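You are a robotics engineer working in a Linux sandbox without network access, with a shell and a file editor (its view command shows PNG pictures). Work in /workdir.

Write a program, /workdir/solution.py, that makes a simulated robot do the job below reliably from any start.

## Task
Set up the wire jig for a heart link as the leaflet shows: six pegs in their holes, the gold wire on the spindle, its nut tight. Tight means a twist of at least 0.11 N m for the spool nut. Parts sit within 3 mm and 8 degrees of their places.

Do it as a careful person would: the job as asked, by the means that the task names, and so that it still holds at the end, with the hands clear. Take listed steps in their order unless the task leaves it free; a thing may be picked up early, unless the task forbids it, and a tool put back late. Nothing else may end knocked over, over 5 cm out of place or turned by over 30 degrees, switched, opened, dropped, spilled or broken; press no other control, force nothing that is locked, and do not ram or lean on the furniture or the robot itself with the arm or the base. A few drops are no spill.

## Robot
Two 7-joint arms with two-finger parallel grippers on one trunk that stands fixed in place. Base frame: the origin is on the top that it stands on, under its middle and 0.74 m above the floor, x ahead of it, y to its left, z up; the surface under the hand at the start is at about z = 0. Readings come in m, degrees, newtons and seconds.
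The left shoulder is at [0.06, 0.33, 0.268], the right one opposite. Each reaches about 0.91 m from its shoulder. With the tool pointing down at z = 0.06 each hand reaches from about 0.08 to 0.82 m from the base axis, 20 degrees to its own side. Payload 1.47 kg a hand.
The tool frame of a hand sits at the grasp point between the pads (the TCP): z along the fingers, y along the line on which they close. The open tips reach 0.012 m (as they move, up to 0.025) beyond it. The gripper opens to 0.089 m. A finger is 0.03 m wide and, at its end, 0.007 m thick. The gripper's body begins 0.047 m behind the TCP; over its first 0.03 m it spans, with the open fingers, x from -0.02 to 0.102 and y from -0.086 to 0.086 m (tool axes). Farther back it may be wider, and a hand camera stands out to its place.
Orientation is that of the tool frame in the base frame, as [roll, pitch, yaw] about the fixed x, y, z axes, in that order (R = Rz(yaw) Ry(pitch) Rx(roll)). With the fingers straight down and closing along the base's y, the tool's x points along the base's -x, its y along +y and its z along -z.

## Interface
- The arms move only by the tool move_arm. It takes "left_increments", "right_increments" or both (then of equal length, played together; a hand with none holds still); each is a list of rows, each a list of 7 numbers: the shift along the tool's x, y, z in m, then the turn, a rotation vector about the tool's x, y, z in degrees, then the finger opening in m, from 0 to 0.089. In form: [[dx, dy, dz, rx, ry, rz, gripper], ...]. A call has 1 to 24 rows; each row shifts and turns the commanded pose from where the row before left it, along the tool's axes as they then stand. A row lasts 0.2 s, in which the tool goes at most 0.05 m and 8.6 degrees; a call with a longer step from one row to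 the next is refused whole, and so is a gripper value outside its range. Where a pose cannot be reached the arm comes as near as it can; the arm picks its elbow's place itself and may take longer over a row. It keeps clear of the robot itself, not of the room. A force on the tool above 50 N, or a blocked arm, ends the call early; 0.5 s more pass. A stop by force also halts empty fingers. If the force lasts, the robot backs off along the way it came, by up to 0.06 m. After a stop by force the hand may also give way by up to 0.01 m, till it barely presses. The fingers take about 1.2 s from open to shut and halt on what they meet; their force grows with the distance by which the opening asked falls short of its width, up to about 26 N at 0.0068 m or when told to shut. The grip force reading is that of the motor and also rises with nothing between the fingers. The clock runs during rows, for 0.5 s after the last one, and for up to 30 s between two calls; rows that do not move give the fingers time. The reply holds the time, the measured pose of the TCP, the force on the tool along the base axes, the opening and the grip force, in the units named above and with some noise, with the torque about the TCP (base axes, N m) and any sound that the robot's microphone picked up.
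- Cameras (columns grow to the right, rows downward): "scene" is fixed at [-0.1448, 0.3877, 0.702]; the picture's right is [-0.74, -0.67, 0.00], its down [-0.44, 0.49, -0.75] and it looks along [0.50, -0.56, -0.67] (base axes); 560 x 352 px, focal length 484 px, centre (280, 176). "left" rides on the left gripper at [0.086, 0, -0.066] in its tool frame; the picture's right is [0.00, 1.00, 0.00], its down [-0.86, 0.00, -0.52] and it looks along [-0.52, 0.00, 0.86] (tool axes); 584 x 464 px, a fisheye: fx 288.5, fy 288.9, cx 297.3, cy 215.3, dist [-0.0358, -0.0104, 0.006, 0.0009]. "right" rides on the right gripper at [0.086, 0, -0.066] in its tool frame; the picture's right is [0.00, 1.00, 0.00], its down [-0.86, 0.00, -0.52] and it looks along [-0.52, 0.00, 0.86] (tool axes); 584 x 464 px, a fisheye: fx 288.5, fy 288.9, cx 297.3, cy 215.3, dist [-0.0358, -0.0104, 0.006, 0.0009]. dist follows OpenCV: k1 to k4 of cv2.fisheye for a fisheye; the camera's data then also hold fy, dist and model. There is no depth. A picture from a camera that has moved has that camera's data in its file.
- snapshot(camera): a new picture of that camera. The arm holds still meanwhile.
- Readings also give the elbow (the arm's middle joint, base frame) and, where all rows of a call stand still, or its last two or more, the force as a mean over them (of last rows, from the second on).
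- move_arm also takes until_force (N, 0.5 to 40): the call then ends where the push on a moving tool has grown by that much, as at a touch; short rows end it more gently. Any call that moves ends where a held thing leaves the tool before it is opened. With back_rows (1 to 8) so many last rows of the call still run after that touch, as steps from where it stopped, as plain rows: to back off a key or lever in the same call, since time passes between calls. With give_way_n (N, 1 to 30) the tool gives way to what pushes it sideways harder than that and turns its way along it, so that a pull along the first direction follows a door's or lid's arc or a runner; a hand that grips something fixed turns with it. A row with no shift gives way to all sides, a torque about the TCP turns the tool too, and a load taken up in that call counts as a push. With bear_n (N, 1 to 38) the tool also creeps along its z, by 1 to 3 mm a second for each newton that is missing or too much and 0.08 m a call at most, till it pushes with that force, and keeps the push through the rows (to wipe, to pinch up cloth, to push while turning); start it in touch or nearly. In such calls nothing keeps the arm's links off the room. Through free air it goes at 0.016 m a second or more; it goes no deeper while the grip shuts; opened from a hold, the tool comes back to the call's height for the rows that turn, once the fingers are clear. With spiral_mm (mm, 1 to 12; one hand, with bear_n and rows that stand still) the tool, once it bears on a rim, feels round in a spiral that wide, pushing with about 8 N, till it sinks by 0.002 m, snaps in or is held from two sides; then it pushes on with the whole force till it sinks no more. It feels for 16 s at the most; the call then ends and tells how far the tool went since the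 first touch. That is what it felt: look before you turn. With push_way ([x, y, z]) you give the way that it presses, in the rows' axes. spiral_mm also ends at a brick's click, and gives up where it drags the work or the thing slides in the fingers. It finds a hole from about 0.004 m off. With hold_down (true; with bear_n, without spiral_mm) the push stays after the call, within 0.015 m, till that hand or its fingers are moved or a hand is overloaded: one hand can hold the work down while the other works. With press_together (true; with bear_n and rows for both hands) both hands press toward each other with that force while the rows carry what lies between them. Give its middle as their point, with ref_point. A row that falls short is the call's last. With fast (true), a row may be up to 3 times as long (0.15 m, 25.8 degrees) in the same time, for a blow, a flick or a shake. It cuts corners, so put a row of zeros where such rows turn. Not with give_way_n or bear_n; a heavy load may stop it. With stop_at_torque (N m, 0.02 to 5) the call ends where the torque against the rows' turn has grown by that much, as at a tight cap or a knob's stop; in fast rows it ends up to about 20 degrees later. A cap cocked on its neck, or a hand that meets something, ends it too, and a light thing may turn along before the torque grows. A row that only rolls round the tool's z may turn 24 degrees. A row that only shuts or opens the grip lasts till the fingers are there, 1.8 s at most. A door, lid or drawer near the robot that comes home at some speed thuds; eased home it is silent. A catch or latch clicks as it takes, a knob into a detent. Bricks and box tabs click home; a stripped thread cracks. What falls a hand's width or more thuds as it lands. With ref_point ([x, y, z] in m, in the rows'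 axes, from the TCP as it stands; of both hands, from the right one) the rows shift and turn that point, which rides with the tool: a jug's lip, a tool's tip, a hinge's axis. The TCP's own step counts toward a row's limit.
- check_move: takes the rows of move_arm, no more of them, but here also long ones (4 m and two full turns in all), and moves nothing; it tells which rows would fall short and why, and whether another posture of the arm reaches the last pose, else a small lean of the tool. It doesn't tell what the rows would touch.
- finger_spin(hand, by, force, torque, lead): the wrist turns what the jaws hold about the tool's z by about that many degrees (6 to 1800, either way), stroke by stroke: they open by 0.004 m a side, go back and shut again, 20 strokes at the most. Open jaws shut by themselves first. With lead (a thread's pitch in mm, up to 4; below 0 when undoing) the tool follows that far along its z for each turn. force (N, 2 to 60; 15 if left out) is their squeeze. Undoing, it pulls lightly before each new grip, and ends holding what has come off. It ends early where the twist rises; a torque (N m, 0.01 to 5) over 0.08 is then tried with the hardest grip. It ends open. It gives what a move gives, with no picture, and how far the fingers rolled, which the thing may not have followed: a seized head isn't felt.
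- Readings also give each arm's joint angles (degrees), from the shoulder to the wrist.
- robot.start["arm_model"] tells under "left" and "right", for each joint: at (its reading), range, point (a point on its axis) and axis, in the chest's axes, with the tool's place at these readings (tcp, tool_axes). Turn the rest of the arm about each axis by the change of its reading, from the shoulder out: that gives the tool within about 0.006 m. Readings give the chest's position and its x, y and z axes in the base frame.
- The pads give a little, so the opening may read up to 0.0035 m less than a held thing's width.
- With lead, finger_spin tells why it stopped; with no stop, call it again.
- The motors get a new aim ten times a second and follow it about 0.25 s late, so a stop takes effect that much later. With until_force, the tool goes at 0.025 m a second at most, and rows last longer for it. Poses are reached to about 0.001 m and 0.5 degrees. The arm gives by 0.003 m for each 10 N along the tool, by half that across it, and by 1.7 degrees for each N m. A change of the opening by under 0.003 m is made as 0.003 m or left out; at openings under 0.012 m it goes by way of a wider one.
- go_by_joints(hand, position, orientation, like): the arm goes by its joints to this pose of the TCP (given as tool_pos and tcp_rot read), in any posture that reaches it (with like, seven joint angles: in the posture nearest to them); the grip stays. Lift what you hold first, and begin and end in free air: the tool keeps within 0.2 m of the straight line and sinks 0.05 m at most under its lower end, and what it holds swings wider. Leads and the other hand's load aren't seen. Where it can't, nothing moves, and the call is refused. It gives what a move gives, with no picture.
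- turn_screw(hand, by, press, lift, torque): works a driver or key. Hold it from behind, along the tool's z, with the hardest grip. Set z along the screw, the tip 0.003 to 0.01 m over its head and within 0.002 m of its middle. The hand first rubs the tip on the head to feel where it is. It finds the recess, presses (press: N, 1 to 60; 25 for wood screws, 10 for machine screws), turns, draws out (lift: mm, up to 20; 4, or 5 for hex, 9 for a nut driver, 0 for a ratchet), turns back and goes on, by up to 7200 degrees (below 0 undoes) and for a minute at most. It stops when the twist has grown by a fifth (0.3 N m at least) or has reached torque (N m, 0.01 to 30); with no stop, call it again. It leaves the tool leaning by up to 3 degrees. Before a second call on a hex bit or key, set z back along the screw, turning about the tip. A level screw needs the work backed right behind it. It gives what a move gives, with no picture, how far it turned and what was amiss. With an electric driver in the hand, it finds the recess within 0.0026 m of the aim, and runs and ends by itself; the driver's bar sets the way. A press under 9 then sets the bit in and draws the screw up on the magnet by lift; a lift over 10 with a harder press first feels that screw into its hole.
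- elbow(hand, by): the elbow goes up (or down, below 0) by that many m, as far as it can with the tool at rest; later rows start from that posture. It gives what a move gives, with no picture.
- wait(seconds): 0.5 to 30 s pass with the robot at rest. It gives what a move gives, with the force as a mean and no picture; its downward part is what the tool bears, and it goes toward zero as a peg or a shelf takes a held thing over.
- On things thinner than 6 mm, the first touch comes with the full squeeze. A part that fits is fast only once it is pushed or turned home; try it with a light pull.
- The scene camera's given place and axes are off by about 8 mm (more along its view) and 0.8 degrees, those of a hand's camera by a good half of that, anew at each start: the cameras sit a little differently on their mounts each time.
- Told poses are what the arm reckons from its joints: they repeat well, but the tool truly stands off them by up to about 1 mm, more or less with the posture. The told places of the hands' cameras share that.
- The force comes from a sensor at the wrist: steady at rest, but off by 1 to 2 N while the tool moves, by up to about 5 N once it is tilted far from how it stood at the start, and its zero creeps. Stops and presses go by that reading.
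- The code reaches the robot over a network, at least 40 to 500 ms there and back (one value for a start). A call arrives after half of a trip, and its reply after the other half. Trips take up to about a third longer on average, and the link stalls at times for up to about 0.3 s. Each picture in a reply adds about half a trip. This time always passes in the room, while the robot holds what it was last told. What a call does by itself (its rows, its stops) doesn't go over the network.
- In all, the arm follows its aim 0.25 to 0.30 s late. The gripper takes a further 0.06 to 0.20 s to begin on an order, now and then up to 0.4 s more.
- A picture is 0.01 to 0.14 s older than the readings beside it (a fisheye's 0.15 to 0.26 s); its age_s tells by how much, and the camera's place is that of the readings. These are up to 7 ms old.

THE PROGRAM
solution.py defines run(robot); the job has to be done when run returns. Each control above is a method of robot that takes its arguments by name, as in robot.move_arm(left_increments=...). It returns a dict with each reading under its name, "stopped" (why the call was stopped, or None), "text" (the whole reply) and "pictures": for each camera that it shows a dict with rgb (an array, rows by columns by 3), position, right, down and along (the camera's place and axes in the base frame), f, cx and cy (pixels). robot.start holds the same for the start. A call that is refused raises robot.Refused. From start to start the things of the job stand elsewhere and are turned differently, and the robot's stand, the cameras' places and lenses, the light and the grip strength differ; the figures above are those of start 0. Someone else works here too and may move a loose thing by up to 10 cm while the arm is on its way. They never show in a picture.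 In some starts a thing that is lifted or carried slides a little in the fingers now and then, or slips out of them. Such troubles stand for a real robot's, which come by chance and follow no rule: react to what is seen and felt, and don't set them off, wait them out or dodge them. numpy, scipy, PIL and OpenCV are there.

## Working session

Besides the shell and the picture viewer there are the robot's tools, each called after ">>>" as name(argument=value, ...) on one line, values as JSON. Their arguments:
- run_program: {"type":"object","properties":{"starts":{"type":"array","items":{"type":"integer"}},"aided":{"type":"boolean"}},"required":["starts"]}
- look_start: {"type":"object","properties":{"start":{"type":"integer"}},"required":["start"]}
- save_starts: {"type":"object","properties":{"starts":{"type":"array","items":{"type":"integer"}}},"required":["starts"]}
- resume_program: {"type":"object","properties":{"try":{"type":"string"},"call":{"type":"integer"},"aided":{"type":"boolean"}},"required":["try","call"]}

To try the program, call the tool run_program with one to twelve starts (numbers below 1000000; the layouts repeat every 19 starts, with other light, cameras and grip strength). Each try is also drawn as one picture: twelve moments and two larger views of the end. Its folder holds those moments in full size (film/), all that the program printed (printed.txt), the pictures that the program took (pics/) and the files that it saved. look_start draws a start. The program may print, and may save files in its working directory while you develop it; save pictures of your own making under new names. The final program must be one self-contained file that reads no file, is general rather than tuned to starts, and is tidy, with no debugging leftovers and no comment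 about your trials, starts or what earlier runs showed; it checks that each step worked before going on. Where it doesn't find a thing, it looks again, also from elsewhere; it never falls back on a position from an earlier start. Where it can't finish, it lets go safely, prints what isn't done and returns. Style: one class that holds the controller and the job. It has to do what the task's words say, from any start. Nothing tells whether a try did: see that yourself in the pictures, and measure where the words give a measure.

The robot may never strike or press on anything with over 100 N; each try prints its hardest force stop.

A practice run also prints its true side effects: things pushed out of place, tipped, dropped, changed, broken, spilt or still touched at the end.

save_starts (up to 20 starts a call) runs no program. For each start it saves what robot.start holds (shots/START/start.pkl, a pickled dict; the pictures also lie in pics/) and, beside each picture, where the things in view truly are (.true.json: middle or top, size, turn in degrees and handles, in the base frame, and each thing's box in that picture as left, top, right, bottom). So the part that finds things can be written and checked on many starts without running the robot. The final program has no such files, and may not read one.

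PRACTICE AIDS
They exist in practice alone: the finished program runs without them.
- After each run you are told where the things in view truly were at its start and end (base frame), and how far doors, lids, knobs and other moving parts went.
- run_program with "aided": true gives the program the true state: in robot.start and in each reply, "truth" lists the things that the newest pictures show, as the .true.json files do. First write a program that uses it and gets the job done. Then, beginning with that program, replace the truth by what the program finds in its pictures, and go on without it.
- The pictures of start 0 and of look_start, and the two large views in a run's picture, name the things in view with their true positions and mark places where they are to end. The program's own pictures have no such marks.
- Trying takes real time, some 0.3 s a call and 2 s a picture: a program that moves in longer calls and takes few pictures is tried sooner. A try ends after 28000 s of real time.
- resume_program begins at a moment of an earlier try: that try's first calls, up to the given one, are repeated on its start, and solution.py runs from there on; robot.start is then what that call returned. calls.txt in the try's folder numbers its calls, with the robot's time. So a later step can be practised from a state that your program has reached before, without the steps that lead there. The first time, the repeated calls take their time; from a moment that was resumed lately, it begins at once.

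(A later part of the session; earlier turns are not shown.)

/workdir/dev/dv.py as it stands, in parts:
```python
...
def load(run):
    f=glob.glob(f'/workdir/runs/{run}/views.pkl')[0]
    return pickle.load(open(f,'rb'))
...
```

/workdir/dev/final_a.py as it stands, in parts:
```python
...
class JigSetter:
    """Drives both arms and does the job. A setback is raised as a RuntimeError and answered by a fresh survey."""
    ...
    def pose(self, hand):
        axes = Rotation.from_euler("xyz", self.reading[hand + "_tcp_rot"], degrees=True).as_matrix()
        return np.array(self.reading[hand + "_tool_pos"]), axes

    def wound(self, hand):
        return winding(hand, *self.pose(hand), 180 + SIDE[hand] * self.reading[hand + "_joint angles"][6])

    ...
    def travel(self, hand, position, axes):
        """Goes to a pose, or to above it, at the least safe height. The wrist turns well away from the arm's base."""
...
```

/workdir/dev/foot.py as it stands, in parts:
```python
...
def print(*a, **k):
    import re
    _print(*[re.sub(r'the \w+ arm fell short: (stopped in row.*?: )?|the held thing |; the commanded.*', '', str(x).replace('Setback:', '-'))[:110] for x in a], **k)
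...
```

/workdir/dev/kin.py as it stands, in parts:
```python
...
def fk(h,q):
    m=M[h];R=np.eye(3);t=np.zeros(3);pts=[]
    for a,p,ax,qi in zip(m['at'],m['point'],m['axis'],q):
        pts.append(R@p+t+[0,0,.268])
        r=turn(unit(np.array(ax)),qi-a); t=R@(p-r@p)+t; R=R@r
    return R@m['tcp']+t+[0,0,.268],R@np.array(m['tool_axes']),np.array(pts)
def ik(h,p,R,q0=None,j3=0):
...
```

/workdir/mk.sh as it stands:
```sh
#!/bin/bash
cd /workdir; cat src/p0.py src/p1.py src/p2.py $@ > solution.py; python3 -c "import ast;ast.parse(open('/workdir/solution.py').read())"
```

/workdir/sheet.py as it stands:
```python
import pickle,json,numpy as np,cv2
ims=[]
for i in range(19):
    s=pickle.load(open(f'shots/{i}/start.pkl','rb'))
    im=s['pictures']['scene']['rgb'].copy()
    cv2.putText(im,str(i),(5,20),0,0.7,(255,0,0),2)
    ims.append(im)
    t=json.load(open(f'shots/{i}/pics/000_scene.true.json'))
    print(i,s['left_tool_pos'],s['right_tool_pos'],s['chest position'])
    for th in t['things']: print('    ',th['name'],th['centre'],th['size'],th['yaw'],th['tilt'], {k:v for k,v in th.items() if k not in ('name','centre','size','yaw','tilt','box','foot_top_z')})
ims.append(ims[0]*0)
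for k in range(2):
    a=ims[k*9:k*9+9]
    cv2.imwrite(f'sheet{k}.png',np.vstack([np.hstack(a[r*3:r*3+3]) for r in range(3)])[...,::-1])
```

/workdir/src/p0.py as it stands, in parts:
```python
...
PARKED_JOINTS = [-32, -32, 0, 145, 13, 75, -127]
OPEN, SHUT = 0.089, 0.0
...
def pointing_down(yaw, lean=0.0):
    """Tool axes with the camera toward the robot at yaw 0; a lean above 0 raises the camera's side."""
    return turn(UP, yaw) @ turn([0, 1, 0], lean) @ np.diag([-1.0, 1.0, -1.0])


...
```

View /workdir/runs/032_start216/film.png

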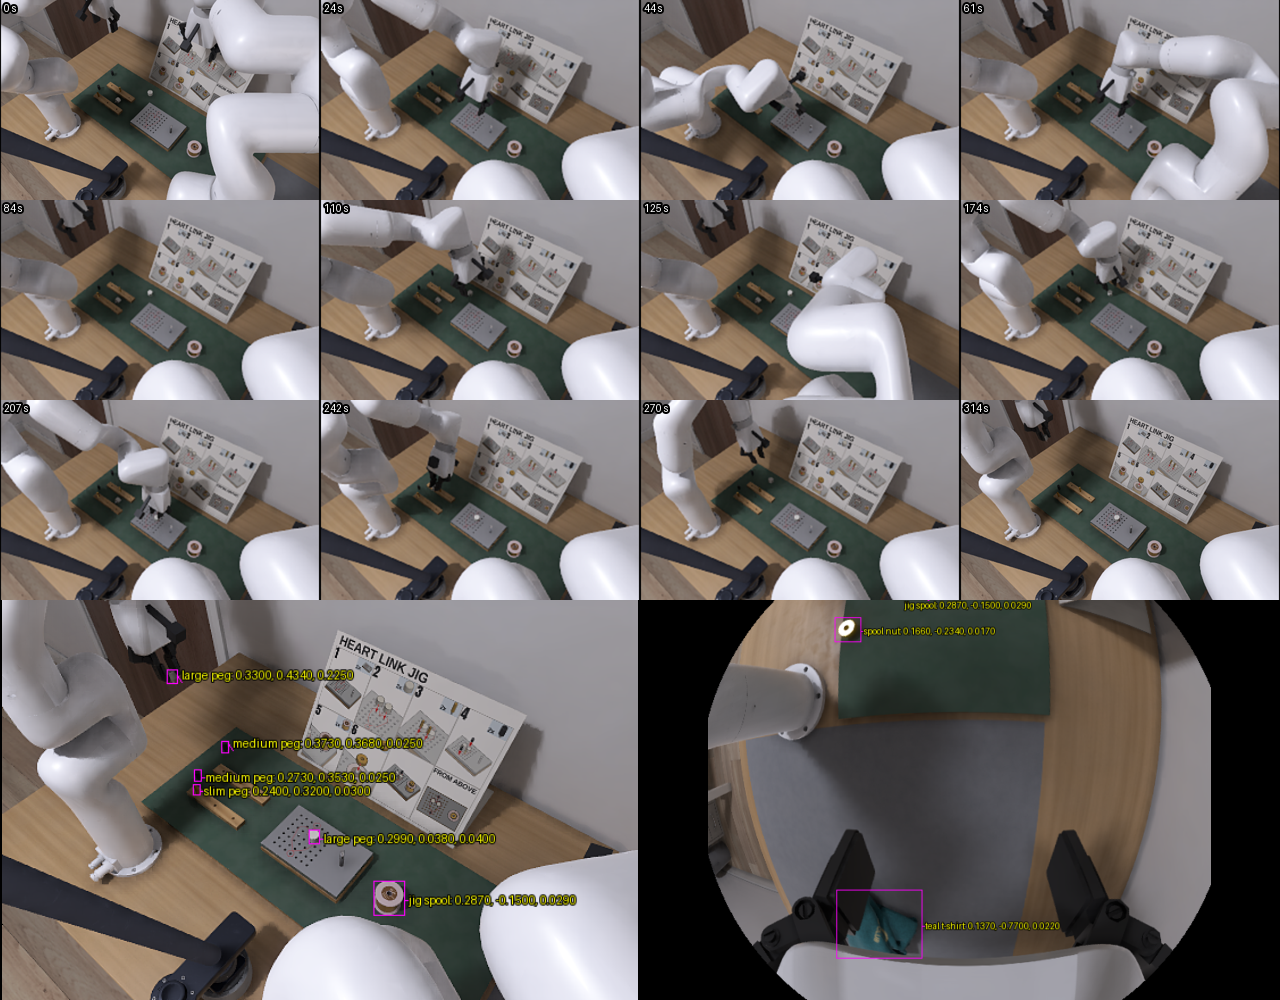

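```bash
cd /workdir && for f in 140 144 153 163 181 187 193; do python3 -c "
import json,numpy as np
d=json.load(open('runs/032_start216/pics/${f}_left.json'))
print($f,{k:(np.round(v,3).tolist() if isinstance(v,list) else v) for k,v in d.items() if k in('position','right','down','along')})"; done; cat dev/kin.py; cat dev/foot.py
```

```text
140 {'position': [0.215, 0.037, 0.169], 'right': [-0.003, 1.0, -0.001], 'down': [0.862, 0.003, 0.508], 'along': [0.508, 0.001, -0.862]}
144 {'position': [0.332, 0.234, 0.227], 'right': [-1.0, -0.005, -0.002], 'down': [-0.005, 0.96, 0.28], 'along': [0.001, 0.28, -0.96]}
153 {'position': [0.418, 0.244, 0.11], 'right': [0.021, -1.0, -0.002], 'down': [-0.486, -0.012, 0.874], 'along': [-0.874, -0.017, -0.486]}
163 {'position': [0.397, 0.243, 0.054], 'right': [0.019, -1.0, 0.001], 'down': [-0.482, -0.008, 0.876], 'along': [-0.876, -0.017, -0.482]}
181 {'position': [0.397, 0.27, 0.227], 'right': [-1.0, -0.004, -0.007], 'down': [-0.006, 0.961, 0.278], 'along': [0.006, 0.278, -0.961]}
187 {'position': [0.375, 0.187, 0.161], 'right': [-0.965, 0.263, 0.0], 'down': [0.225, 0.823, 0.521], 'along': [0.137, 0.503, -0.853]}
193 {'position': [0.374, 0.186, 0.114], 'right': [-0.965, 0.262, -0.001], 'down': [0.224, 0.826, 0.517], 'along': [0.137, 0.499, -0.856]}
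import pickle,numpy as np,sys
sys.path.insert(0,'/workdir/src')
from p0 import *
np.set_printoptions(precision=3,suppress=True,linewidth=200)
M=pickle.load(open('/workdir/shots/0/start.pkl','rb'))['arm_model']
def fk(h,q):
    m=M[h];R=np.eye(3);t=np.zeros(3);pts=[]
    for a,p,ax,qi in zip(m['at'],m['point'],m['axis'],q):
        pts.append(R@p+t+[0,0,.268])
        r=turn(unit(np.array(ax)),qi-a); t=R@(p-r@p)+t; R=R@r
    return R@m['tcp']+t+[0,0,.268],R@np.array(m['tool_axes']),np.array(pts)
def ik(h,p,R,q0=None,j3=0):
    lo,hi=np.array(M[h]['range']).T
    best=None
    for j7 in ([-120,0,120] if q0 is None else [0]):
        q=np.array([30,0,0,90,0,80,j7.__float__()]) if q0 is None else q0
        def f(q):
            a,B,_=fk(h,q); return np.r_[(a-p)*1e3,Rotation.from_matrix(R.T@B).as_rotvec(degrees=True)*3,(q[2]-j3)*.02]
        r=least_squares(f,q,bounds=(lo,hi))
        if best is None or r.cost<best.cost-1e-3: best=r
    return best.x,np.linalg.norm(best.fun[:6])
if __name__=='__main__':
    for s in range(19):
        st=pickle.load(open(f'/workdir/shots/{s}/start.pkl','rb'));print(s,st['left_joint angles'],st['right_joint angles'])
    for name,h,p,y,l in [('park','left',(.33,.44,.22),90,15),('park','right',(.33,-.44,.22),-90,15),
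      ('taker','right',(.36,-.02,.2),-90,90),('taker','right',(.36,-.12,.2),-90,90),('taker','right',(.40,-.02,.2),-90,90),('taker','right',(.36,-.02,.28),-90,90),('giverH','left',(.36,.03,.2),90,90),('giverV','left',(.36,.02,.22),270,0),
      ('taker45','right',(.36,-.02,.2),-90,45),('giver45','left',(.36,.02,.22),270,-45),
      ('nut','right',(.152,-.336,.037),0,50),('nut','right',(.152,-.336,.037),30,50),('nut','right',(.152,-.336,.037),180,-30),('nut','right',(.152,-.336,.037),180,-20),('nut','right',(.19,-.325,.037),180,-10),('nut','right',(.23,-.33,.037),180,0)]:
        q,e=ik(h,np.array(p),pointing_down(y,l));print(name,h,p,y,l,q.round(0),round(e,2),'elbow',fk(h,q)[2][3],'wrist',fk(h,q)[2][5])


# ==== DEV
import pickle, sys, time, traceback, random
np.set_printoptions(precision=1, suppress=True, linewidth=200)
FORCE, FORCE_MAX = {}, 3
STOP, SALT = 4, 'a'
KN = {'large peg': LARGE, 'slim peg': SLIM, 'medium peg': MEDIUM, 'jig spool': SPOOL, 'spool nut': NUT}
LOG = open('log.txt', 'w')
def log(*a):
    _print(*a, file=LOG); LOG.flush()
def tilt(p): return round(angle_between(p.axis, UP))
def fmt(p): return f"{p.kind.name} {p.centre*1e3} t{tilt(p)}"
class Dev(JigSetter):
    def __init__(self, robot):
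        super().__init__(robot); self.views = []; self.truth = None; self.stats = []; self.trigger = None; self.forced = []; self.checks = 0
        self.rng = random.Random(str(robot.start['left_tool_pos']) + str(robot.start['right_tool_pos']) + SALT)
    def T(self): return f"[{self.reading['time']:.0f}s v{len(self.views)-1}]"
    def err(self, p):
        c = p.centre - p.axis * p.kind.pin / 2
        ts = [t for t in self.truth or [] if KN.get(t['name']) is p.kind]
        if not ts: return ''
        t = min(ts, key=lambda t: apart(c, np.array(t['centre'])))
        return f"err{(c - t['centre'])*1e3} tt{t['tilt']}"
    def look(self, hand):
        snap = self.robot.snapshot; box = {}
        class R:
            def __getattr__(s, n): return getattr(real, n)
            def snapshot(s, **k): box['r'] = snap(**k); return box['r']
        real = self.robot; self.robot = R()
        try: v = super().look(hand)
        finally: self.robot = real
        self.truth = box['r'].get('truth')
        keep = {k: x for k, x in v.items() if k not in ('colour', 'red', 'open', 'green', 'wood', 'white', 'pink', 'black', 'brass', 'floor')}
        keep.update(hand=hand, truth=self.truth, time=self.reading['time'], jig=self.jig, held=self.held.get(hand), loose=list(self.loose), done=[STEPS.index(s) for s in self.done],
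                    tag='/'.join(f.name for f in traceback.extract_stack()[-7:-1]))
        for k in ('held',):
            if keep[k] is not None: keep[k] = (keep[k].kind.name, keep[k].centre, keep[k].axis)
        keep['loose'] = [(p.kind.name, p.centre, p.axis) for p in keep['loose']]
        self.views.append(keep); v['n'] = len(self.views) - 1
        return v
    def play(self, hand, rows, **o):
        if self.trigger and hand in self.held and len(self.held) == 1 and not o and rows[0][6] == SHUT and self.reading['time'] + .2 * len(rows) > self.trigger and np.abs(np.array(rows)[:, :3]).sum() > .017:
            k = int(np.clip((self.trigger - self.reading['time']) / .2, 1, len(rows))); self.trigger = None; self.forced.append(self.held[hand].kind)
            rows = [list(r) for r in rows[:k + 3]]
            for r in rows[max(k - 2, 0):]: r[6] = min(self.gap(hand) + .012, OPEN)
            super().play(hand, rows + [[0] * 6 + [rows[-1][6]]]); super().play(hand, [[0] * 7])
            self.reading = dict(self.reading, stopped='FORCED: the held thing left the tool')
        else: super().play(hand, rows, **o)
        extra = self.reading['text'].split('time:')[0].strip()
        if self.reading['stopped'] or 'ound' in extra: log(self.T(), '   stop', hand, self.pose(hand)[0]*1e3, self.reading[hand+'_ft_force'], (self.reading['stopped'] or '')[:70], '|', extra[-80:] if 'ound' in extra else '')
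        if 'out of reach' in self.reading['text']: log(self.T(), '   short', hand, self.pose(hand)[0]*1e3, self.reading[hand+'_joint angles'], [l for l in self.reading['text'].split('\n') if 'out of reach' in l][0][55:200])
    def calibrate(self, hand):
        super().calibrate(hand); log(self.T(), 'mount', hand, (self.mount[hand]-MOUNT)*1e3, 'jig', self.jig*(1e3,1e3,1e3,1))
    def survey(self):
        t = time.process_time(); n = len(self.views); super().survey()
        log(self.T(), 'survey', len(self.views) - n, 'views', 'cpu %.0f' % (time.process_time()-t), 'done', [STEPS.index(s) for s in self.done], 'jig', self.jig*(1e3,1e3,1e3,1), 'threaded' * bool(self.threaded))
        self.truth = [t for v in self.views[n:] for t in v['truth'] or []]
        for p in self.loose: log('     ', fmt(p), self.err(p))
    def shown(self, views, step, rise=0.):
        e = self.seated(step); e = e._replace(centre=e.centre + rise * UP); o = [self.seated(x) for x in self.done if x is not step]
        p = fitted(views, e, o, (1, 1, 1, 2, 2, 2), reaches=(4, 3, 2, 2)); r = super().shown(views, step, rise); c = credit(views, p, o)
        if len(views) == 1 or (step in self.done) != bool(r) and not rise or .95 < c < 1.25: log(self.T(), '  shows', STEPS.index(step), rise or '', bool(r), (p.centre-e.centre)*1e3, 't', tilt(p), 'cr %.2f' % c)
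        return r
    def plan(self, part, step):
        t = time.process_time(); self.checks = 0
        g = super().plan(part, step)
        if not g: log(self.T(), '  plan', fmt(part), self.err(part), 'NONE', self.checks); return g
        log(self.T(), '  plan', fmt(part), self.err(part), '->', g.purpose, g.hand, 'rho %.0f lean %.0f gap %.0f' % (winding(g.hand, g.position, g.axes), np.degrees(np.arcsin(g.axes[2, 0])), g.gap*1e3), 'no' * bool(self.checks), self.checks or '', 'cpu %.1f' % (time.process_time()-t))
        return g
    def reaches(self, hand, p, a):
        r = super().reaches(hand, p, a); self.checks += not r
        return r
    def close_on(self, hand, part, width=None):
        try: super().close_on(hand, part, width)
        finally: log(self.T(), '  close', hand, fmt(part), self.err(part), 'gap %.1f' % (self.gap(hand)*1e3), 'local', (part.centre-self.pose(hand)[0])@self.pose(hand)[1]*1e3)
        self.trigger = None
        if self.rng.random() < FORCE.get(part.kind, 0) and len(self.forced) < FORCE_MAX and self.forced.count(part.kind) < 1: self.trigger = self.reading['time'] + self.rng.uniform(2, 8)
    def make_room(self, part):
        log(self.T(), '  make_room', fmt(part)); super().make_room(part); log(self.T(), '  made', [self.pose(h)[0]*1e3 for h in SIDE])
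    def put_down(self, hand):
        self.trigger = None; n = len(self.loose); super().put_down(hand); log(self.T(), '  put_down', fmt(self.loose[-1]) if len(self.loose) > n else 'DROPPED', 'no', self.checks)
    def in_hand(self, hand, view):
        old = self.held[hand]
        try: super().in_hand(hand, view)
        except RuntimeError:
            log(self.T(), '  in_hand lost'); raise
        h = self.held[hand]; p = carried(h, *self.pose(hand))
        log(self.T(), '  in_hand d', (h.centre-old.centre)*1e3, 'ang %.1f' % np.degrees(np.arcsin(h.axis[0])), 'cr %.2f' % credit([view], p, []), 'foot %.1f' % (underside(p)*1e3), self.err(p))
    def tighten(self, hand, lead):
        z = self.pose(hand)[0][2]; super().tighten(hand, lead); log(self.T(), '  tighten', self.tight, 'dz %.1f' % ((self.pose(hand)[0][2]-z)*1e3))
    def do(self, step):
        if STEPS.index(step) >= STOP: raise SystemError('stop')
        log(self.T(), 'STEP', STEPS.index(step), step.kind.name); super().do(step)
    def attempt(self, action):
        def logged():
            try: action()
            except (RuntimeError, self.robot.Refused) as e:
                log(self.T(), 'SETBACK', str(e)[:150], '/'.join(f.name for f in traceback.extract_tb(e.__traceback__)[2:])); self.stats.append((str(e), len(self.done))); self.trigger = None
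                if self.stats[-3:] == self.stats[-1:] * 3 and 'left the tool' not in str(e): raise SystemError('repeat')
                raise
        return super().attempt(logged)
_print = print
def print(*a, **k):
    import re
    _print(*[re.sub(r'the \w+ arm fell short: (stopped in row.*?: )?|the held thing |; the commanded.*', '', str(x).replace('Setback:', '-'))[:110] for x in a], **k)
def run(robot):
    j = Dev(robot)
    try: j.work()
    except SystemError: print('GAVE UP')
    finally:
        pickle.dump(j.views, open('views.pkl', 'wb')); print('time', j.reading['time'], 'views', len(j.views), 'cpu %.0f' % time.process_time())
```

```bash
cd /workdir && cat > dev/foot_diag.py <<'EOF'

def run(robot):
    j = JigSetter(robot)
    print(robot.start["text"][:1500])
    h = "left"
    j.opening[h] = SHUT
    def show(tag):
        print(tag, np.round(j.pose(h)[0], 3), j.reading[h + "_joint angles"], j.reading[h + "_elbow"], "wound %.0f" % j.wound(h))
    show("start")
    position, axes = np.array([0.33, 0.44, 0.25]), pointing_down(90, 15)
    try:
        j.travel(h, position, axes)
    except RuntimeError as e:
        print(e)
    show("park")
    o = Rotation.from_matrix(axes).as_euler("xyz", degrees=True).tolist()
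    for like in (PARKED_JOINTS,):
        try:
            j.reading = robot.go_by_joints(hand=h, position=position.tolist(), orientation=o, like=like)
            show("joints")
        except robot.Refused as e:
            print("refused", e)
    for by in (0.3, -0.3, 0.3):
        try:
            j.reading = robot.elbow(hand=h, by=by)
            show("elbow %s" % by); print(j.reading["text"][:200])
        except robot.Refused as e:
            print("refused", e)
    print(robot.start.keys())
EOF
./mk.sh dev/foot_diag.py; python3 -c "
import pickle
M=pickle.load(open('/workdir/shots/0/start.pkl','rb'))['arm_model']
import numpy as np
for h in ('left','right'):
  for k,v in M[h].items(): print(h,k,np.round(v,3).tolist())
"
```

```text
left at [61.07, -22.9, -23.0, 123.9, -8.88, 77.57, -138.2]
left range [[-175.0, 175.0], [-116.0, 118.0], [-175.0, 175.0], [-3.0, 181.0], [-175.0, 175.0], [-95.0, 178.0], [-175.0, 175.0]]
left point [[0.06, 0.33, 0.0], [0.06, 0.33, 0.0], [0.005, 0.43, 0.27], [0.044, 0.401, 0.289], [0.314, 0.176, 0.289], [0.314, 0.176, 0.289], [0.371, 0.126, 0.192]]
left axis [[0.0, 0.0, -1.0], [0.875, 0.484, 0.0], [0.188, -0.34, -0.921], [0.632, 0.76, -0.152], [-0.729, 0.649, 0.216], [0.665, 0.747, -0.001], [0.002, 0.0, 1.0]]Traceback (most recent call last):
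  File "<string>", line 6, in <module>
    for k,v in M[h].items(): print(h,k,np.round(v,3).tolist())
                                       ~~~~~~~~^^^^^
    return _wrapfunc(a, 'round', decimals=decimals, out=out)
    return _wrapit(obj, method, *args, **kwds)
    result = getattr(arr, method)(*args, **kwds)
numpy._core._exceptions._UFuncOutputCastingError: Cannot cast ufunc 'multiply' output from dtype('float64') to dtype('bool') with casting rule 'same_kind'
```

>>> resume_program(try="032_start216", call=171)

```text
start 216: the program ran to its end; ended at 298 s after 5 calls; force stops 0; side effects: wj lobe1 is still touched; picture: runs/033_start216/film.png
truly, at the start (base frame, m): large peg middle [0.392, 0.151, 0.022], turned -90.0 degrees; large peg middle [0.273, 0.24, 0.02], turned 91.0 degrees; slim peg middle [0.32, 0.265, 0.03], turned -90.0 degrees; slim peg middle [0.24, 0.32, 0.03], turned -90.0 degrees; medium peg middle [0.373, 0.368, 0.025], turned 70.0 degrees; medium peg middle [0.273, 0.353, 0.025], turned 123.0 degrees; jig spool middle [0.287, -0.15, 0.029], turned 71.0 degrees; spool nut middle [0.166, -0.234, 0.017], turned 120.0 degrees; leaflet middle [0.57, 0.02, 0.133], turned -90.0 degrees; wire jig middle [0.285, 0.02, 0.049], turned -90.0 degrees; work board middle [0.3, 0.02, 0.011], turned -90.0 degrees
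truly, at the end (base frame, m): large peg middle [0.299, 0.038, 0.04], turned -165.0 degrees; large peg middle [0.33, 0.435, 0.226], turned -83.0 degrees; slim peg middle [0.32, 0.265, 0.03], turned -90.0 degrees; slim peg middle [0.24, 0.32, 0.03], turned -90.0 degrees; medium peg middle [0.373, 0.368, 0.025], turned 70.0 degrees; medium peg middle [0.273, 0.353, 0.025], turned 123.0 degrees; jig spool middle [0.287, -0.15, 0.029], turned 71.0 degrees; spool nut middle [0.166, -0.234, 0.017], turned 120.0 degrees; teal t-shirt middle [0.137, -0.77, 0.022], its own corners (two of the hem, then the upper outer ends) [[0.086, -0.793, 0.003], [0.141, -0.764, 0.002], [0.169, -0.832, 0.001], [0.093, -0.655, 0.002]], the middle of its top edge [0.182, -0.735, 0.002], 22% lying open
moment: [0.03, -0.04, -0.01]
left_finger_gap: 0.0216
left_grasp_force: 24.6
left_joint angles: [-82.1, -82.3, 77.0, 131.8, -104.5, -94.6, 175.5]
left_elbow: [0.0711, 0.0369, 0.319]
left hand out of reach, approached as far as the arm can: row 17 (row 17: joint 6, 7 at its end (1 is at the shoulder); short by 0.004 m and 3.0 degrees)
right_tool_pos: [0.3298, -0.4399, 0.2504]
right_tcp_rot: [-179.9, -15.1, 89.9]
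right_ft_force: [0.6, -0.1, 0.7]
right_moment: [-0.02, 0.09, 0.02]
right_finger_gap: 0.0888
right_grasp_force: 0.0
right_joint angles: [-30.1, -30.1, -1.7, 140.7, 12.2, 77.8, -124.9]
right_elbow: [-0.0287, -0.28, 0.5481]
left joints allow a turn about the tool's z of: [360.0, 0.0]
chest position: [0.0002, -0.0001, 0.2679]
chest axes: [[1.0, 0.0, 0.0], [0.0, 1.0, 0.0], [0.0, 0.0, 1.0]]
start [0.329 0.128 0.118] [-82.1, -82.3, 77.0, 131.8, -104.5, -94.6, 175.5] [0.0711, 0.0369, 0.319] wound 248
park [0.33  0.441 0.25 ] [-130.4, -10.6, 88.7, 117.0, -157.5, -75.3, 39.1] [0.1341, 0.324, 0.5561] wound 67
refused it found no way there; nothing moved
elbow 0.3 [0.33  0.441 0.25 ] [-130.2, -10.6, 88.5, 117.1, -157.4, -75.2, 39.1] [0.1341, 0.324, 0.5561] wound 68
time: 294.9
left_tool_pos: [0.3298, 0.4407, 0.2501]
left_tcp_rot: [180.0, -15.3, -90.1]
left_ft_force: [0.4, -0.2, -0.2]
left_moment: [0.03, 0.05, -0.03]
left_finger_gap: 0.0216
left_grasp_force: 25.0
elbow -0.3 [0.33  0.441 0.25 ] [-140.3, -46.8, 73.5, 122.2, -133.1, -94.3, 5.4] [0.2491, 0.2389, 0.4789] wound 68
time: 296.3
left_tool_pos: [0.3297, 0.4408, 0.2501]
left_tcp_rot: [180.0, -15.2, -90.1]
left_ft_force: [0.3, -0.2, -0.1]
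left_moment: [0.02, 0.04, -0.02]
left_finger_gap: 0.0216
left_grasp_force: 24.9
elbow 0.3 [0.33  0.441 0.25 ] [-129.9, -10.7, 88.1, 117.1, -157.4, -75.2, 39.0] [0.134, 0.3229, 0.5562] wound 68
time: 297.8
left_tool_pos: [0.3297, 0.4407, 0.2502]
left_tcp_rot: [-179.9, -15.2, -90.1]
left_ft_force: [0.0, -0.2, -0.3]
left_moment: [0.02, -0.01, -0.01]
left_finger_gap: 0.0216
left_grasp_force: 25
dict_keys(['stopped', 'text', 'time', 'left_tool_pos', 'left_tcp_rot', 'left_ft_force', 'left_moment', 'left_finger_gap', 'left_grasp_force', 'left_joint angles', 'left_elbow', 'left hand out of reach, approached as far as the arm can', 'right_tool_pos', 'right_tcp_rot', 'right_ft_force', 'right_moment', 'right_finger_gap', 'right_grasp_force', 'right_joint angles', 'right_elbow', "left joints allow a turn about the tool's z of", 'chest position', 'chest axes', 'pictures', 'arm_model'])
```

```bash
cd /workdir && cat > dev/t_flip.py <<'EOF'
import sys; sys.path.insert(0,'/workdir/dev')
from kin import *
h='left'
lo,hi=np.array(M[h]['range']).T
P,R=np.array([0.33,0.44,0.25]),pointing_down(90,15)
rng=np.random.default_rng(0)
sols=[]
for _ in range(150):
    q0=rng.uniform(lo,hi)
    def f(q):
        a,B,_=fk(h,q); return np.r_[(a-P)*1e3,Rotation.from_matrix(R.T@B).as_rotvec(degrees=True)*3]
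    r=least_squares(f,q0,bounds=(lo,hi),max_nfev=60)
    if r.cost<1e-2 and fk(h,r.x)[2][3][2]>0.4: sols.append(r.x)
sols.append(np.array([-130.4, -10.6, 88.7, 117.0, -157.5, -75.3, 39.1]))
def leg(a,b):
    pts=np.array([fk(h,a+(b-a)*s)[0] for s in np.linspace(0,1,21)])
    d=pts[-1]-pts[0]; t=np.clip((pts-pts[0])@d/(d@d+1e-9),0,1)
    return np.linalg.norm(pts-pts[0]-t[:,None]*d,axis=1).max(), pts[:,2].min(), pts[:,0].max(), pts[:,1].min()
PJ=np.array(ik(h,P,R,np.array(PARKED_JOINTS,float))[0]); print(PJ)
for j2,j4,hd in ((0,115,55),(-15,125,50),(-20,130,45),(-30,140,45)):
  print('via',j2,j4,hd); worst=[]
  for q in sols:
    v=(q+PJ)/2; v[[0,1,3,5]]=hd-v[2],j2,j4,0
    l0,l1,l2=leg(q,PJ),leg(q,v),leg(v,PJ)
    worst.append((*l0[:1],*l1,*l2))
    if (j2==0 and l0[0]>.2 and len(worst)%3==0) or q is sols[-1]: print(q.round(0),np.round(l0[0],2),np.round(l1,2),np.round(l2,2),fk(h,v)[0])
  w=np.array(worst); bad=w[:,0]>.2
  print(len(w),bad.sum(),'ok via',((w[:,1]<.2)&(w[:,5]<.2))[bad].sum(), w[bad].max(0), w[bad].min(0))
EOF
python3 dev/t_flip.py
```

```text
[ -32.266  -30.043   -0.     140.666   13.107   77.951 -125.979]
via 0 115 55
[ 83. -64. -65. 121. 138. -88. 122.] 0.37 [ 0.22  0.25  0.58 -0.14] [ 0.15  0.25  0.56 -0.14] [ 0.48  -0.142  0.399]
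[ 151.   -1.  175.  116. -167.  -72.   51.] 0.87 [ 0.84  0.25  0.36 -0.29] [ 0.25  0.25  0.59 -0.23] [ 0.359 -0.226  0.398]
[-137.  -38.   77.  121. -138.  -88.   13.] 0.35 [ 0.19  0.25  0.53 -0.23] [ 0.24  0.25  0.58 -0.23] [ 0.368 -0.228  0.414]
[ 67. -23. -83. 116. 172. -71.  78.] 0.32 [ 0.2   0.24  0.6  -0.13] [ 0.15  0.25  0.56 -0.13] [ 0.477 -0.133  0.379]
[-114.   20.   96.  116.  175.  -71.   74.] 0.29 [ 0.21  0.21  0.6  -0.13] [ 0.15  0.25  0.56 -0.13] [ 0.476 -0.132  0.378]
[ -89.    1.   56.  116. -168.  -72.   52.] 0.31 [ 0.16  0.25  0.51 -0.23] [ 0.25  0.25  0.59 -0.23] [ 0.358 -0.226  0.397]
[-133.  -24.   82.  119. -147.  -81.   26.] 0.33 [ 0.18  0.25  0.53 -0.23] [ 0.24  0.25  0.59 -0.23] [ 0.365 -0.228  0.409]
[-113.    4.   82.  116. -171.  -72.   56.] 0.3 [ 0.16  0.25  0.5  -0.23] [ 0.25  0.25  0.59 -0.23] [ 0.358 -0.225  0.396]
[ 169.   32.  162.  141.    4.   76. -117.] 0.55 [ 0.83  0.25  0.44 -0.3 ] [ 0.19  0.25  0.57 -0.2 ] [ 0.443 -0.197  0.45 ]
[  45.   30. -101.  120. -143.  -84.   19.] 0.3 [ 0.21  0.23  0.55 -0.23] [ 0.24  0.25  0.59 -0.23] [ 0.367 -0.228  0.412]
[-130.  -11.   89.  117. -158.  -75.   39.] 0.31 [ 0.17  0.25  0.52 -0.23] [ 0.25  0.25  0.59 -0.23] [ 0.361 -0.227  0.403]
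57 32 ok via 0 [ 0.869  0.835  0.25   0.603 -0.132  0.254  0.25   0.592 -0.132] [ 0.279  0.145  0.195  0.359 -0.3    0.146  0.249  0.562 -0.228]
via -15 125 50
[-130.  -11.   89.  117. -158.  -75.   39.] 0.31 [ 0.17  0.24  0.51 -0.17] [ 0.23  0.25  0.56 -0.17] [ 0.363 -0.169  0.401]
57 32 ok via 10 [ 0.869  0.81   0.25   0.584 -0.047  0.23   0.25   0.572 -0.047] [ 0.279  0.118  0.191  0.374 -0.261  0.112  0.25   0.54  -0.174]
via -20 130 45
[-130.  -11.   89.  117. -158.  -75.   39.] 0.31 [ 0.15  0.24  0.51 -0.12] [ 0.21  0.25  0.55 -0.12] [ 0.392 -0.123  0.382]
57 32 ok via 14 [0.869 0.799 0.25  0.579 0.006 0.214 0.25  0.567 0.006] [ 0.279  0.101  0.159  0.409 -0.238  0.093  0.239  0.536 -0.123]
via -30 140 45
[-130.  -11.   89.  117. -158.  -75.   39.] 0.31 [ 0.15  0.23  0.49 -0.08] [ 0.19  0.25  0.53 -0.08] [ 0.373 -0.081  0.343]
57 32 ok via 23 [0.869 0.757 0.25  0.549 0.04  0.196 0.25  0.54  0.04 ] [ 0.279  0.101  0.09   0.402 -0.182  0.088  0.158  0.503 -0.085]
```

```bash
cd /workdir && cat > dev/t_flip.py <<'EOF'
import sys; sys.path.insert(0,'/workdir/dev')
from kin import *
h='left'
lo,hi=np.array(M[h]['range']).T
P,R=np.array([0.33,0.44,0.25]),pointing_down(90,15)
rng=np.random.default_rng(0)
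sols=[]
for _ in range(250):
    q0=rng.uniform(lo,hi)
    def f(q):
        a,B,_=fk(h,q); return np.r_[(a-P)*1e3,Rotation.from_matrix(R.T@B).as_rotvec(degrees=True)*3]
    r=least_squares(f,q0,bounds=(lo,hi),max_nfev=60)
    if r.cost<1e-2 and fk(h,r.x)[2][3][2]>0.53 and abs(r.x[0]+r.x[2]+32)<120: sols.append(r.x)
sols.append(np.array([-130.4, -10.6, 88.7, 117.0, -157.5, -75.3, 39.1]))
def leg(a,b):
    pts=np.array([fk(h,a+(b-a)*s)[0] for s in np.linspace(0,1,21)])
    d=pts[-1]-pts[0]; t=np.clip((pts-pts[0])@d/(d@d+1e-9),0,1)
    return np.linalg.norm(pts-pts[0]-t[:,None]*d,axis=1).max(), pts
PJ=np.array(PARKED_JOINTS,float)
for off in (0,30,45):
  print('off',off)
  for q in sols:
    if leg(q,PJ)[0]<.2: continue
    vs=[q]+[q+(PJ-q)*s+np.r_[off,np.zeros(6)] for s in (.25,.5,.75)]+[PJ]
    L=[leg(a,b) for a,b in zip(vs,vs[1:])]; pts=np.vstack([l[1] for l in L])
    if off==30 or q is sols[-1]: print(q.round(0),np.round([l[0] for l in L],2),pts.min(0),pts.max(0),[fk(h,v)[0].round(2).tolist() for v in vs[1:4]])
EOF
python3 dev/t_flip.py; python3 - <<'EOF'
import json,glob
for s in range(19):
    t=json.load(open(glob.glob(f'/workdir/shots/{s}/pics/*scene.true.json')[0]))
    t=t if isinstance(t,list) else t.get('things',t)
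    c=json.load(open(glob.glob(f'/workdir/shots/{s}/pics/*scene.json')[0]))
    print(s,[round(x,2) for x in c['position']],[(x['name'],[round(v,2) for v in (x.get('centre') or x.get('middle') or x.get('top'))]) for x in t if not any(k in x['name'] for k in('peg','spool','jig','board'))])
EOF
```

```text
off 0
[-130.  -11.   89.  117. -158.  -75.   39.] [0.03 0.03 0.03 0.03] [0.322 0.433 0.232] [0.573 0.642 0.387] [[0.53, 0.47, 0.28], [0.55, 0.59, 0.38], [0.41, 0.63, 0.33]]
off 30
[  86.   -1. -119.  116. -168.  -72.   52.] [0.03 0.03 0.03 0.04] [0.322 0.18  0.232] [0.62  0.456 0.347] [[0.52, 0.18, 0.29], [0.62, 0.29, 0.35], [0.52, 0.39, 0.29]]
[  64.   -9.  -91.  116. -175.  -71.   61.] [0.03 0.03 0.03 0.04] [0.322 0.163 0.232] [0.607 0.457 0.4  ] [[0.5, 0.16, 0.33], [0.61, 0.27, 0.4], [0.52, 0.38, 0.32]]
[  50.    9.  -90.  117. -159.  -75.   41.] [0.03 0.03 0.03 0.04] [0.322 0.208 0.232] [0.624 0.46  0.341] [[0.54, 0.21, 0.28], [0.62, 0.32, 0.34], [0.52, 0.4, 0.28]]
[ 67. -23. -83. 116. 172. -71.  78.] [0.04 0.03 0.03 0.03] [0.322 0.24  0.232] [0.598 0.452 0.428] [[0.52, 0.4, 0.27], [0.6, 0.36, 0.41], [0.52, 0.24, 0.39]]
[-114.   20.   96.  116.  175.  -71.   74.] [0.04 0.03 0.03 0.02] [0.322 0.251 0.191] [0.616 0.455 0.292] [[0.51, 0.41, 0.2], [0.62, 0.35, 0.28], [0.54, 0.25, 0.28]]
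[ 66. -21. -84. 116. 173. -71.  76.] [0.04 0.03 0.03 0.02] [0.322 0.241 0.23 ] [0.599 0.453 0.422] [[0.52, 0.4, 0.27], [0.6, 0.36, 0.4], [0.52, 0.24, 0.38]]
[ -89.    1.   56.  116. -168.  -72.   52.] [0.03 0.03 0.03 0.05] [0.322 0.18  0.232] [0.615 0.472 0.375] [[0.52, 0.18, 0.29], [0.61, 0.28, 0.37], [0.52, 0.4, 0.32]]
[ 66. -20. -84. 116. 175. -71.  74.] [0.04 0.03 0.03 0.02] [0.322 0.243 0.228] [0.6   0.455 0.418] [[0.52, 0.41, 0.26], [0.6, 0.37, 0.39], [0.52, 0.24, 0.38]]
[-130.  -10.   89.  117. -158.  -75.   39.] [0.03 0.03 0.03 0.05] [0.322 0.211 0.232] [0.618 0.478 0.386] [[0.54, 0.21, 0.28], [0.62, 0.31, 0.38], [0.51, 0.42, 0.33]]
[-133.  -24.   82.  119. -147.  -81.   26.] [0.04 0.03 0.04 0.05] [0.322 0.237 0.232] [0.609 0.481 0.435] [[0.55, 0.24, 0.31], [0.61, 0.33, 0.43], [0.51, 0.43, 0.36]]
[-113.    4.   82.  116. -171.  -72.   56.] [0.02 0.03 0.04 0.05] [0.322 0.172 0.232] [0.619 0.473 0.347] [[0.51, 0.17, 0.26], [0.62, 0.27, 0.34], [0.52, 0.4, 0.31]]
[ -28.    1.   -6.  116. -167.  -72.   51.] [0.03 0.03 0.03 0.05] [0.322 0.183 0.232] [0.61  0.466 0.401] [[0.52, 0.18, 0.32], [0.61, 0.29, 0.4], [0.52, 0.4, 0.32]]
[ -59.    1.   25.  116. -167.  -72.   51.] [0.03 0.03 0.03 0.05] [0.322 0.181 0.232] [0.611 0.469 0.393] [[0.52, 0.18, 0.31], [0.61, 0.29, 0.39], [0.52, 0.4, 0.32]]
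[  83.   -1. -115.  116. -168.  -72.   53.] [0.03 0.03 0.03 0.04] [0.322 0.18  0.232] [0.619 0.456 0.351] [[0.52, 0.18, 0.29], [0.62, 0.29, 0.35], [0.52, 0.39, 0.29]]
[ -31.    1.   -3.  116. -167.  -72.   51.] [0.03 0.03 0.03 0.05] [0.322 0.183 0.232] [0.61  0.467 0.401] [[0.52, 0.18, 0.32], [0.61, 0.29, 0.4], [0.52, 0.4, 0.32]]
[  28.    1.  -63.  116. -166.  -73.   50.] [0.03 0.03 0.03 0.04] [0.322 0.188 0.232] [0.614 0.461 0.385] [[0.52, 0.19, 0.32], [0.61, 0.3, 0.39], [0.52, 0.39, 0.31]]
[ -80.    1.   47.  116. -167.  -72.   52.] [0.03 0.03 0.03 0.05] [0.322 0.18  0.232] [0.614 0.471 0.381] [[0.52, 0.18, 0.29], [0.61, 0.28, 0.38], [0.52, 0.4, 0.32]]
[-114.   19.   95.  116.  175.  -71.   74.] [0.04 0.03 0.03 0.02] [0.322 0.251 0.191] [0.616 0.455 0.292] [[0.51, 0.41, 0.2], [0.62, 0.35, 0.28], [0.54, 0.25, 0.28]]
[ -45.    1.   12.  116. -167.  -72.   51.] [0.03 0.03 0.03 0.05] [0.322 0.182 0.232] [0.61  0.468 0.398] [[0.52, 0.18, 0.32], [0.61, 0.29, 0.4], [0.52, 0.4, 0.32]]
[  41.    2.  -76.  116. -165.  -73.   49.] [0.03 0.03 0.03 0.04] [0.322 0.191 0.232] [0.617 0.46  0.374] [[0.52, 0.19, 0.31], [0.62, 0.3, 0.37], [0.52, 0.39, 0.3]]
[ 66. -19. -85. 116. 175. -71.  74.] [0.04 0.03 0.03 0.02] [0.322 0.243 0.228] [0.6   0.455 0.417] [[0.52, 0.41, 0.26], [0.6, 0.37, 0.39], [0.52, 0.24, 0.38]]
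[ -75.    1.   41.  116. -167.  -72.   52.] [0.03 0.03 0.03 0.05] [0.322 0.18  0.232] [0.613 0.47  0.385] [[0.52, 0.18, 0.3], [0.61, 0.28, 0.38], [0.52, 0.4, 0.32]]
[-130.  -11.   89.  117. -158.  -75.   39.] [0.03 0.03 0.03 0.05] [0.322 0.211 0.232] [0.618 0.478 0.387] [[0.54, 0.21, 0.28], [0.62, 0.31, 0.38], [0.51, 0.42, 0.33]]
off 45
[-130.  -11.   89.  117. -158.  -75.   39.] [0.05 0.03 0.03 0.05] [0.322 0.09  0.232] [0.594 0.446 0.387] [[0.49, 0.09, 0.28], [0.59, 0.17, 0.38], [0.52, 0.3, 0.33]]
0 [-0.14, 0.39, 0.7] [('leaflet', [0.57, -0.15, 0.13])]
1 [0.13, 0.63, 0.62] [('leaflet', [0.61, -0.07, 0.13])]
2 [0.14, 0.53, 0.68] [('leaflet', [0.61, -0.13, 0.13])]
3 [-0.02, 0.49, 0.89] [('leaflet', [0.57, -0.04, 0.13])]
4 [-0.39, 0.96, 0.79] [('leaflet', [0.57, -0.01, 0.13])]
5 [-0.08, 0.32, 0.77] [('leaflet', [0.61, -0.1, 0.13])]
6 [0.06, 0.19, 0.97] [('leaflet', [0.61, 0.01, 0.13])]
7 [-0.01, -0.06, 0.97] [('leaflet', [0.57, 0.02, 0.13])]
8 [-0.11, 0.4, 0.78] [('leaflet', [0.56, -0.16, 0.13])]
9 [0.13, -0.55, 0.62] [('leaflet', [0.62, 0.07, 0.13])]
10 [-0.11, -0.26, 0.89] [('leaflet', [0.57, 0.07, 0.13])]
11 [0.09, 0.68, 0.58] [('leaflet', [0.62, -0.08, 0.13])]
12 [-0.02, -0.12, 0.93] [('leaflet', [0.57, -0.08, 0.13])]
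13 [0.01, -0.01, 0.97] [('leaflet', [0.57, -0.03, 0.13])]
14 [-0.02, -0.12, 0.96] [('leaflet', [0.62, -0.08, 0.13])]
15 [0.01, -0.0, 0.96] [('leaflet', [0.57, -0.08, 0.13])]
16 [-0.01, 0.58, 0.75] [('leaflet', [0.57, -0.03, 0.13])]
17 [-0.02, -0.08, 0.95] [('leaflet', [0.62, -0.08, 0.13])]
18 [0.02, 0.71, 0.33] [('leaflet', [0.62, -0.14, 0.13])]
```

```bash
cd /workdir && python3 - <<'EOF'
s=open('dev/t_flip.py').read()
i=s.index('for off in')
s=s[:i]+'''
for arm in ([0,-32,0,150],[10,-32,0,150],[20,-32,0,145]):
 for shares in ((.5,),(.33,.67),(.25,.5,.75)):
  allL=[];allp=[]
  for q in sols:
    if leg(q,PJ)[0]<.2: continue
    vs=[q]+[np.r_[arm,(q+(PJ-q)*s)[4:]] for s in shares]+[PJ]
    L=[leg(a,b) for a,b in zip(vs,vs[1:])]; pts=np.vstack([l[1] for l in L]); allL.append([l[0] for l in L]); allp.append(pts)
  allp=np.vstack(allp); print(arm,shares,np.max(allL,0),allp.min(0),allp.max(0),[fk(h,v)[0].round(2).tolist() for v in vs[1:-1]])
'''
open('dev/t_flip.py','w').write(s)
EOF
python3 dev/t_flip.py
```

```text
[0, -32, 0, 150] (0.5,) [0.132 0.134] [0.322 0.243 0.178] [0.532 0.542 0.387] [[0.52, 0.26, 0.36]]
[0, -32, 0, 150] (0.33, 0.67) [0.089 0.061 0.066] [0.322 0.143 0.179] [0.524 0.517 0.372] [[0.44, 0.16, 0.33], [0.5, 0.36, 0.31]]
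[0, -32, 0, 150] (0.25, 0.5, 0.75) [0.076 0.033 0.035 0.038] [0.313 0.118 0.181] [0.524 0.497 0.372] [[0.38, 0.14, 0.3], [0.52, 0.26, 0.36], [0.47, 0.37, 0.27]]
[10, -32, 0, 150] (0.5,) [0.126 0.137] [0.322 0.17  0.178] [0.524 0.512 0.387] [[0.5, 0.18, 0.36]]
[10, -32, 0, 150] (0.33, 0.67) [0.079 0.061 0.066] [0.322 0.08  0.179] [0.515 0.485 0.372] [[0.4, 0.09, 0.33], [0.5, 0.28, 0.31]]
[10, -32, 0, 150] (0.25, 0.5, 0.75) [0.07  0.033 0.035 0.038] [0.321 0.067 0.181] [0.515 0.465 0.372] [[0.34, 0.09, 0.3], [0.5, 0.18, 0.36], [0.47, 0.3, 0.27]]
[20, -32, 0, 145] (0.5,) [0.131 0.151] [0.322 0.092 0.184] [0.535 0.487 0.43 ] [[0.48, 0.1, 0.41]]
[20, -32, 0, 145] (0.33, 0.67) [0.097 0.061 0.077] [0.322 0.02  0.185] [0.518 0.457 0.421] [[0.37, 0.03, 0.38], [0.5, 0.2, 0.36]]
[20, -32, 0, 145] (0.25, 0.5, 0.75) [0.089 0.033 0.035 0.049] [0.3   0.016 0.188] [0.518 0.44  0.421] [[0.31, 0.03, 0.34], [0.48, 0.1, 0.41], [0.48, 0.23, 0.32]]
```

```bash
cd /workdir && cat runs/032_start214/printed.txt; tail -n 150 runs/032_start214/calls.txt | awk '{printf "%s:%s:%s ", $1,$2,substr($4,1,6)} END{print ""}'; ls runs/032_start214/pics | grep png | tail -40 | tr '\n' ' '; cat dev/sheet.py | head -40
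```

```text
Setback: the spool isn't seen in its place.
The jig is set up and its nut is tight.
352:555.2:wait 353:555.3:snapsh 354:557.6:move_a 355:558.8:wait 356:559.0:snapsh 357:562.1:move_a 358:563.3:wait 359:563.4:snapsh 360:568.8:move_a 361:569.9:wait 362:570.1:snapsh 363:573.6:move_a 364:577.1:move_a 365:578.0:move_a 366:579.1:go_by_ 367:581.9:move_a 368:583.0:wait 369:583.2:snapsh 370:585.2:move_a 371:586.1:move_a 372:587.3:wait 373:587.5:snapsh 374:588.5:move_a 375:591.0:move_a 376:591.9:move_a 377:593.1:wait 378:593.3:snapsh 379:594.3:move_a 380:596.2:move_a 381:597.2:go_by_ 382:599.9:move_a 383:601.1:wait 384:601.3:snapsh 385:603.1:move_a 386:604.0:move_a 387:605.2:wait 388:605.4:snapsh 389:606.5:move_a 390:609.0:move_a 391:610.2:wait 392:610.4:snapsh 393:617.2:move_a 394:618.4:wait 395:618.6:snapsh 396:621.0:check_ 397:621.2:check_ 398:623.7:move_a 399:624.7:move_a 400:628.8:move_a 401:630.2:move_a 402:631.3:wait 403:631.5:snapsh 404:634.7:check_ 405:634.9:check_ 406:635.9:move_a 407:637.4:move_a 408:638.3:move_a 409:639.2:move_a 410:642.7:move_a 411:643.9:wait 412:644.0:snapsh 413:645.5:move_a 414:646.7:wait 415:648.6:move_a 416:649.5:check_ 417:650.6:move_a 418:652.7:move_a 419:655.2:move_a 420:659.2:move_a 421:660.9:move_a 422:662.2:move_a 423:664.0:move_a 424:665.0:move_a 425:668.1:move_a 426:669.3:wait 427:669.4:snapsh 428:670.2:check_ 429:671.3:move_a 430:674.7:move_a 431:675.9:wait 432:676.0:snapsh 433:676.9:check_ 434:677.8:move_a 435:679.0:move_a 436:682.5:move_a 437:683.7:wait 438:683.9:snapsh 439:685.5:move_a 440:686.7:wait 441:688.4:move_a 442:689.6:move_a 443:692.6:move_a 444:694.1:move_a 445:696.9:move_a 446:698.0:move_a 447:699.2:wait 448:699.4:snapsh 449:700.6:move_a 450:701.8:wait 451:702.0:snapsh 452:703.5:move_a 453:704.4:move_a 454:705.3:move_a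 455:708.7:move_a 456:710.2:move_a 457:711.4:wait 458:712.7:move_a 459:714.2:move_a 460:715.9:move_a 461:721.5:move_a 462:723.0:go_by_ 463:725.6:move_a 464:726.5:go_by_ 465:731.9:move_a 466:732.8:move_a 467:734.0:wait 468:734.2:snapsh 469:737.2:move_a 470:738.3:wait 471:738.5:snapsh 472:739.7:move_a 473:740.6:move_a 474:741.6:move_a 475:744.7:move_a 476:746.1:move_a 477:805.6:finger 478:869.6:finger 479:908.0:finger 480:909.5:move_a 481:911.4:move_a 482:912.5:wait 483:912.7:snapsh 484:914.5:move_a 485:918.1:move_a 486:919.2:go_by_ 487:921.8:move_a 488:923.0:wait 489:923.1:snapsh 490:925.3:move_a 491:926.5:wait 492:926.6:snapsh 493:929.8:move_a 494:930.9:wait 495:931.1:snapsh 496:936.4:move_a 497:937.6:wait 498:937.8:snapsh 499:941.0:wait 500:944.4:move_a 501:945.4:go_by_ 
299_left.png 303_left.png 312_left.png 315_left.png 321_left.png 329_left.png 336_left.png 340_left.png 347_left.png 352_right.png 358_right.png 364_right.png 371_right.png 374_right.png 385_right.png 393_right.png 396_right.png 399_right.png 402_right.png 410_left.png 414_left.png 419_left.png 425_right.png 429_right.png 434_right.png 437_right.png 445_right.png 455_right.png 470_right.png 475_right.png 482_right.png 492_left.png 495_left.png 513_left.png 516_left.png 530_left.png 537_right.png 540_right.png 543_right.png 546_right.png from dv import *
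# sheet.py half run:idx[,idx]:where ...   where = x,y,z (mm) or 'h' (between the fingers)
half=int(sys.argv[1]); ims=[]
for a in sys.argv[2:]:
    run,idx,w=a.split(':'); vs=load(run)
    for i in map(int,idx.split(',')):
        v=vs[i]; P=v['tool']+v['tool_axes'][:,2]*.025 if w=='h' else [float(x)/1e3 for x in w.split(',')]
        im=crop(v,P,half,160/half,1.2); cv2.putText(im,f'{run[9:]}:{i}',(5,20),0,.6,(255,255,0),2); ims.append(im)
save('/workdir/a.png',grid(ims,min(len(ims),5)))
```

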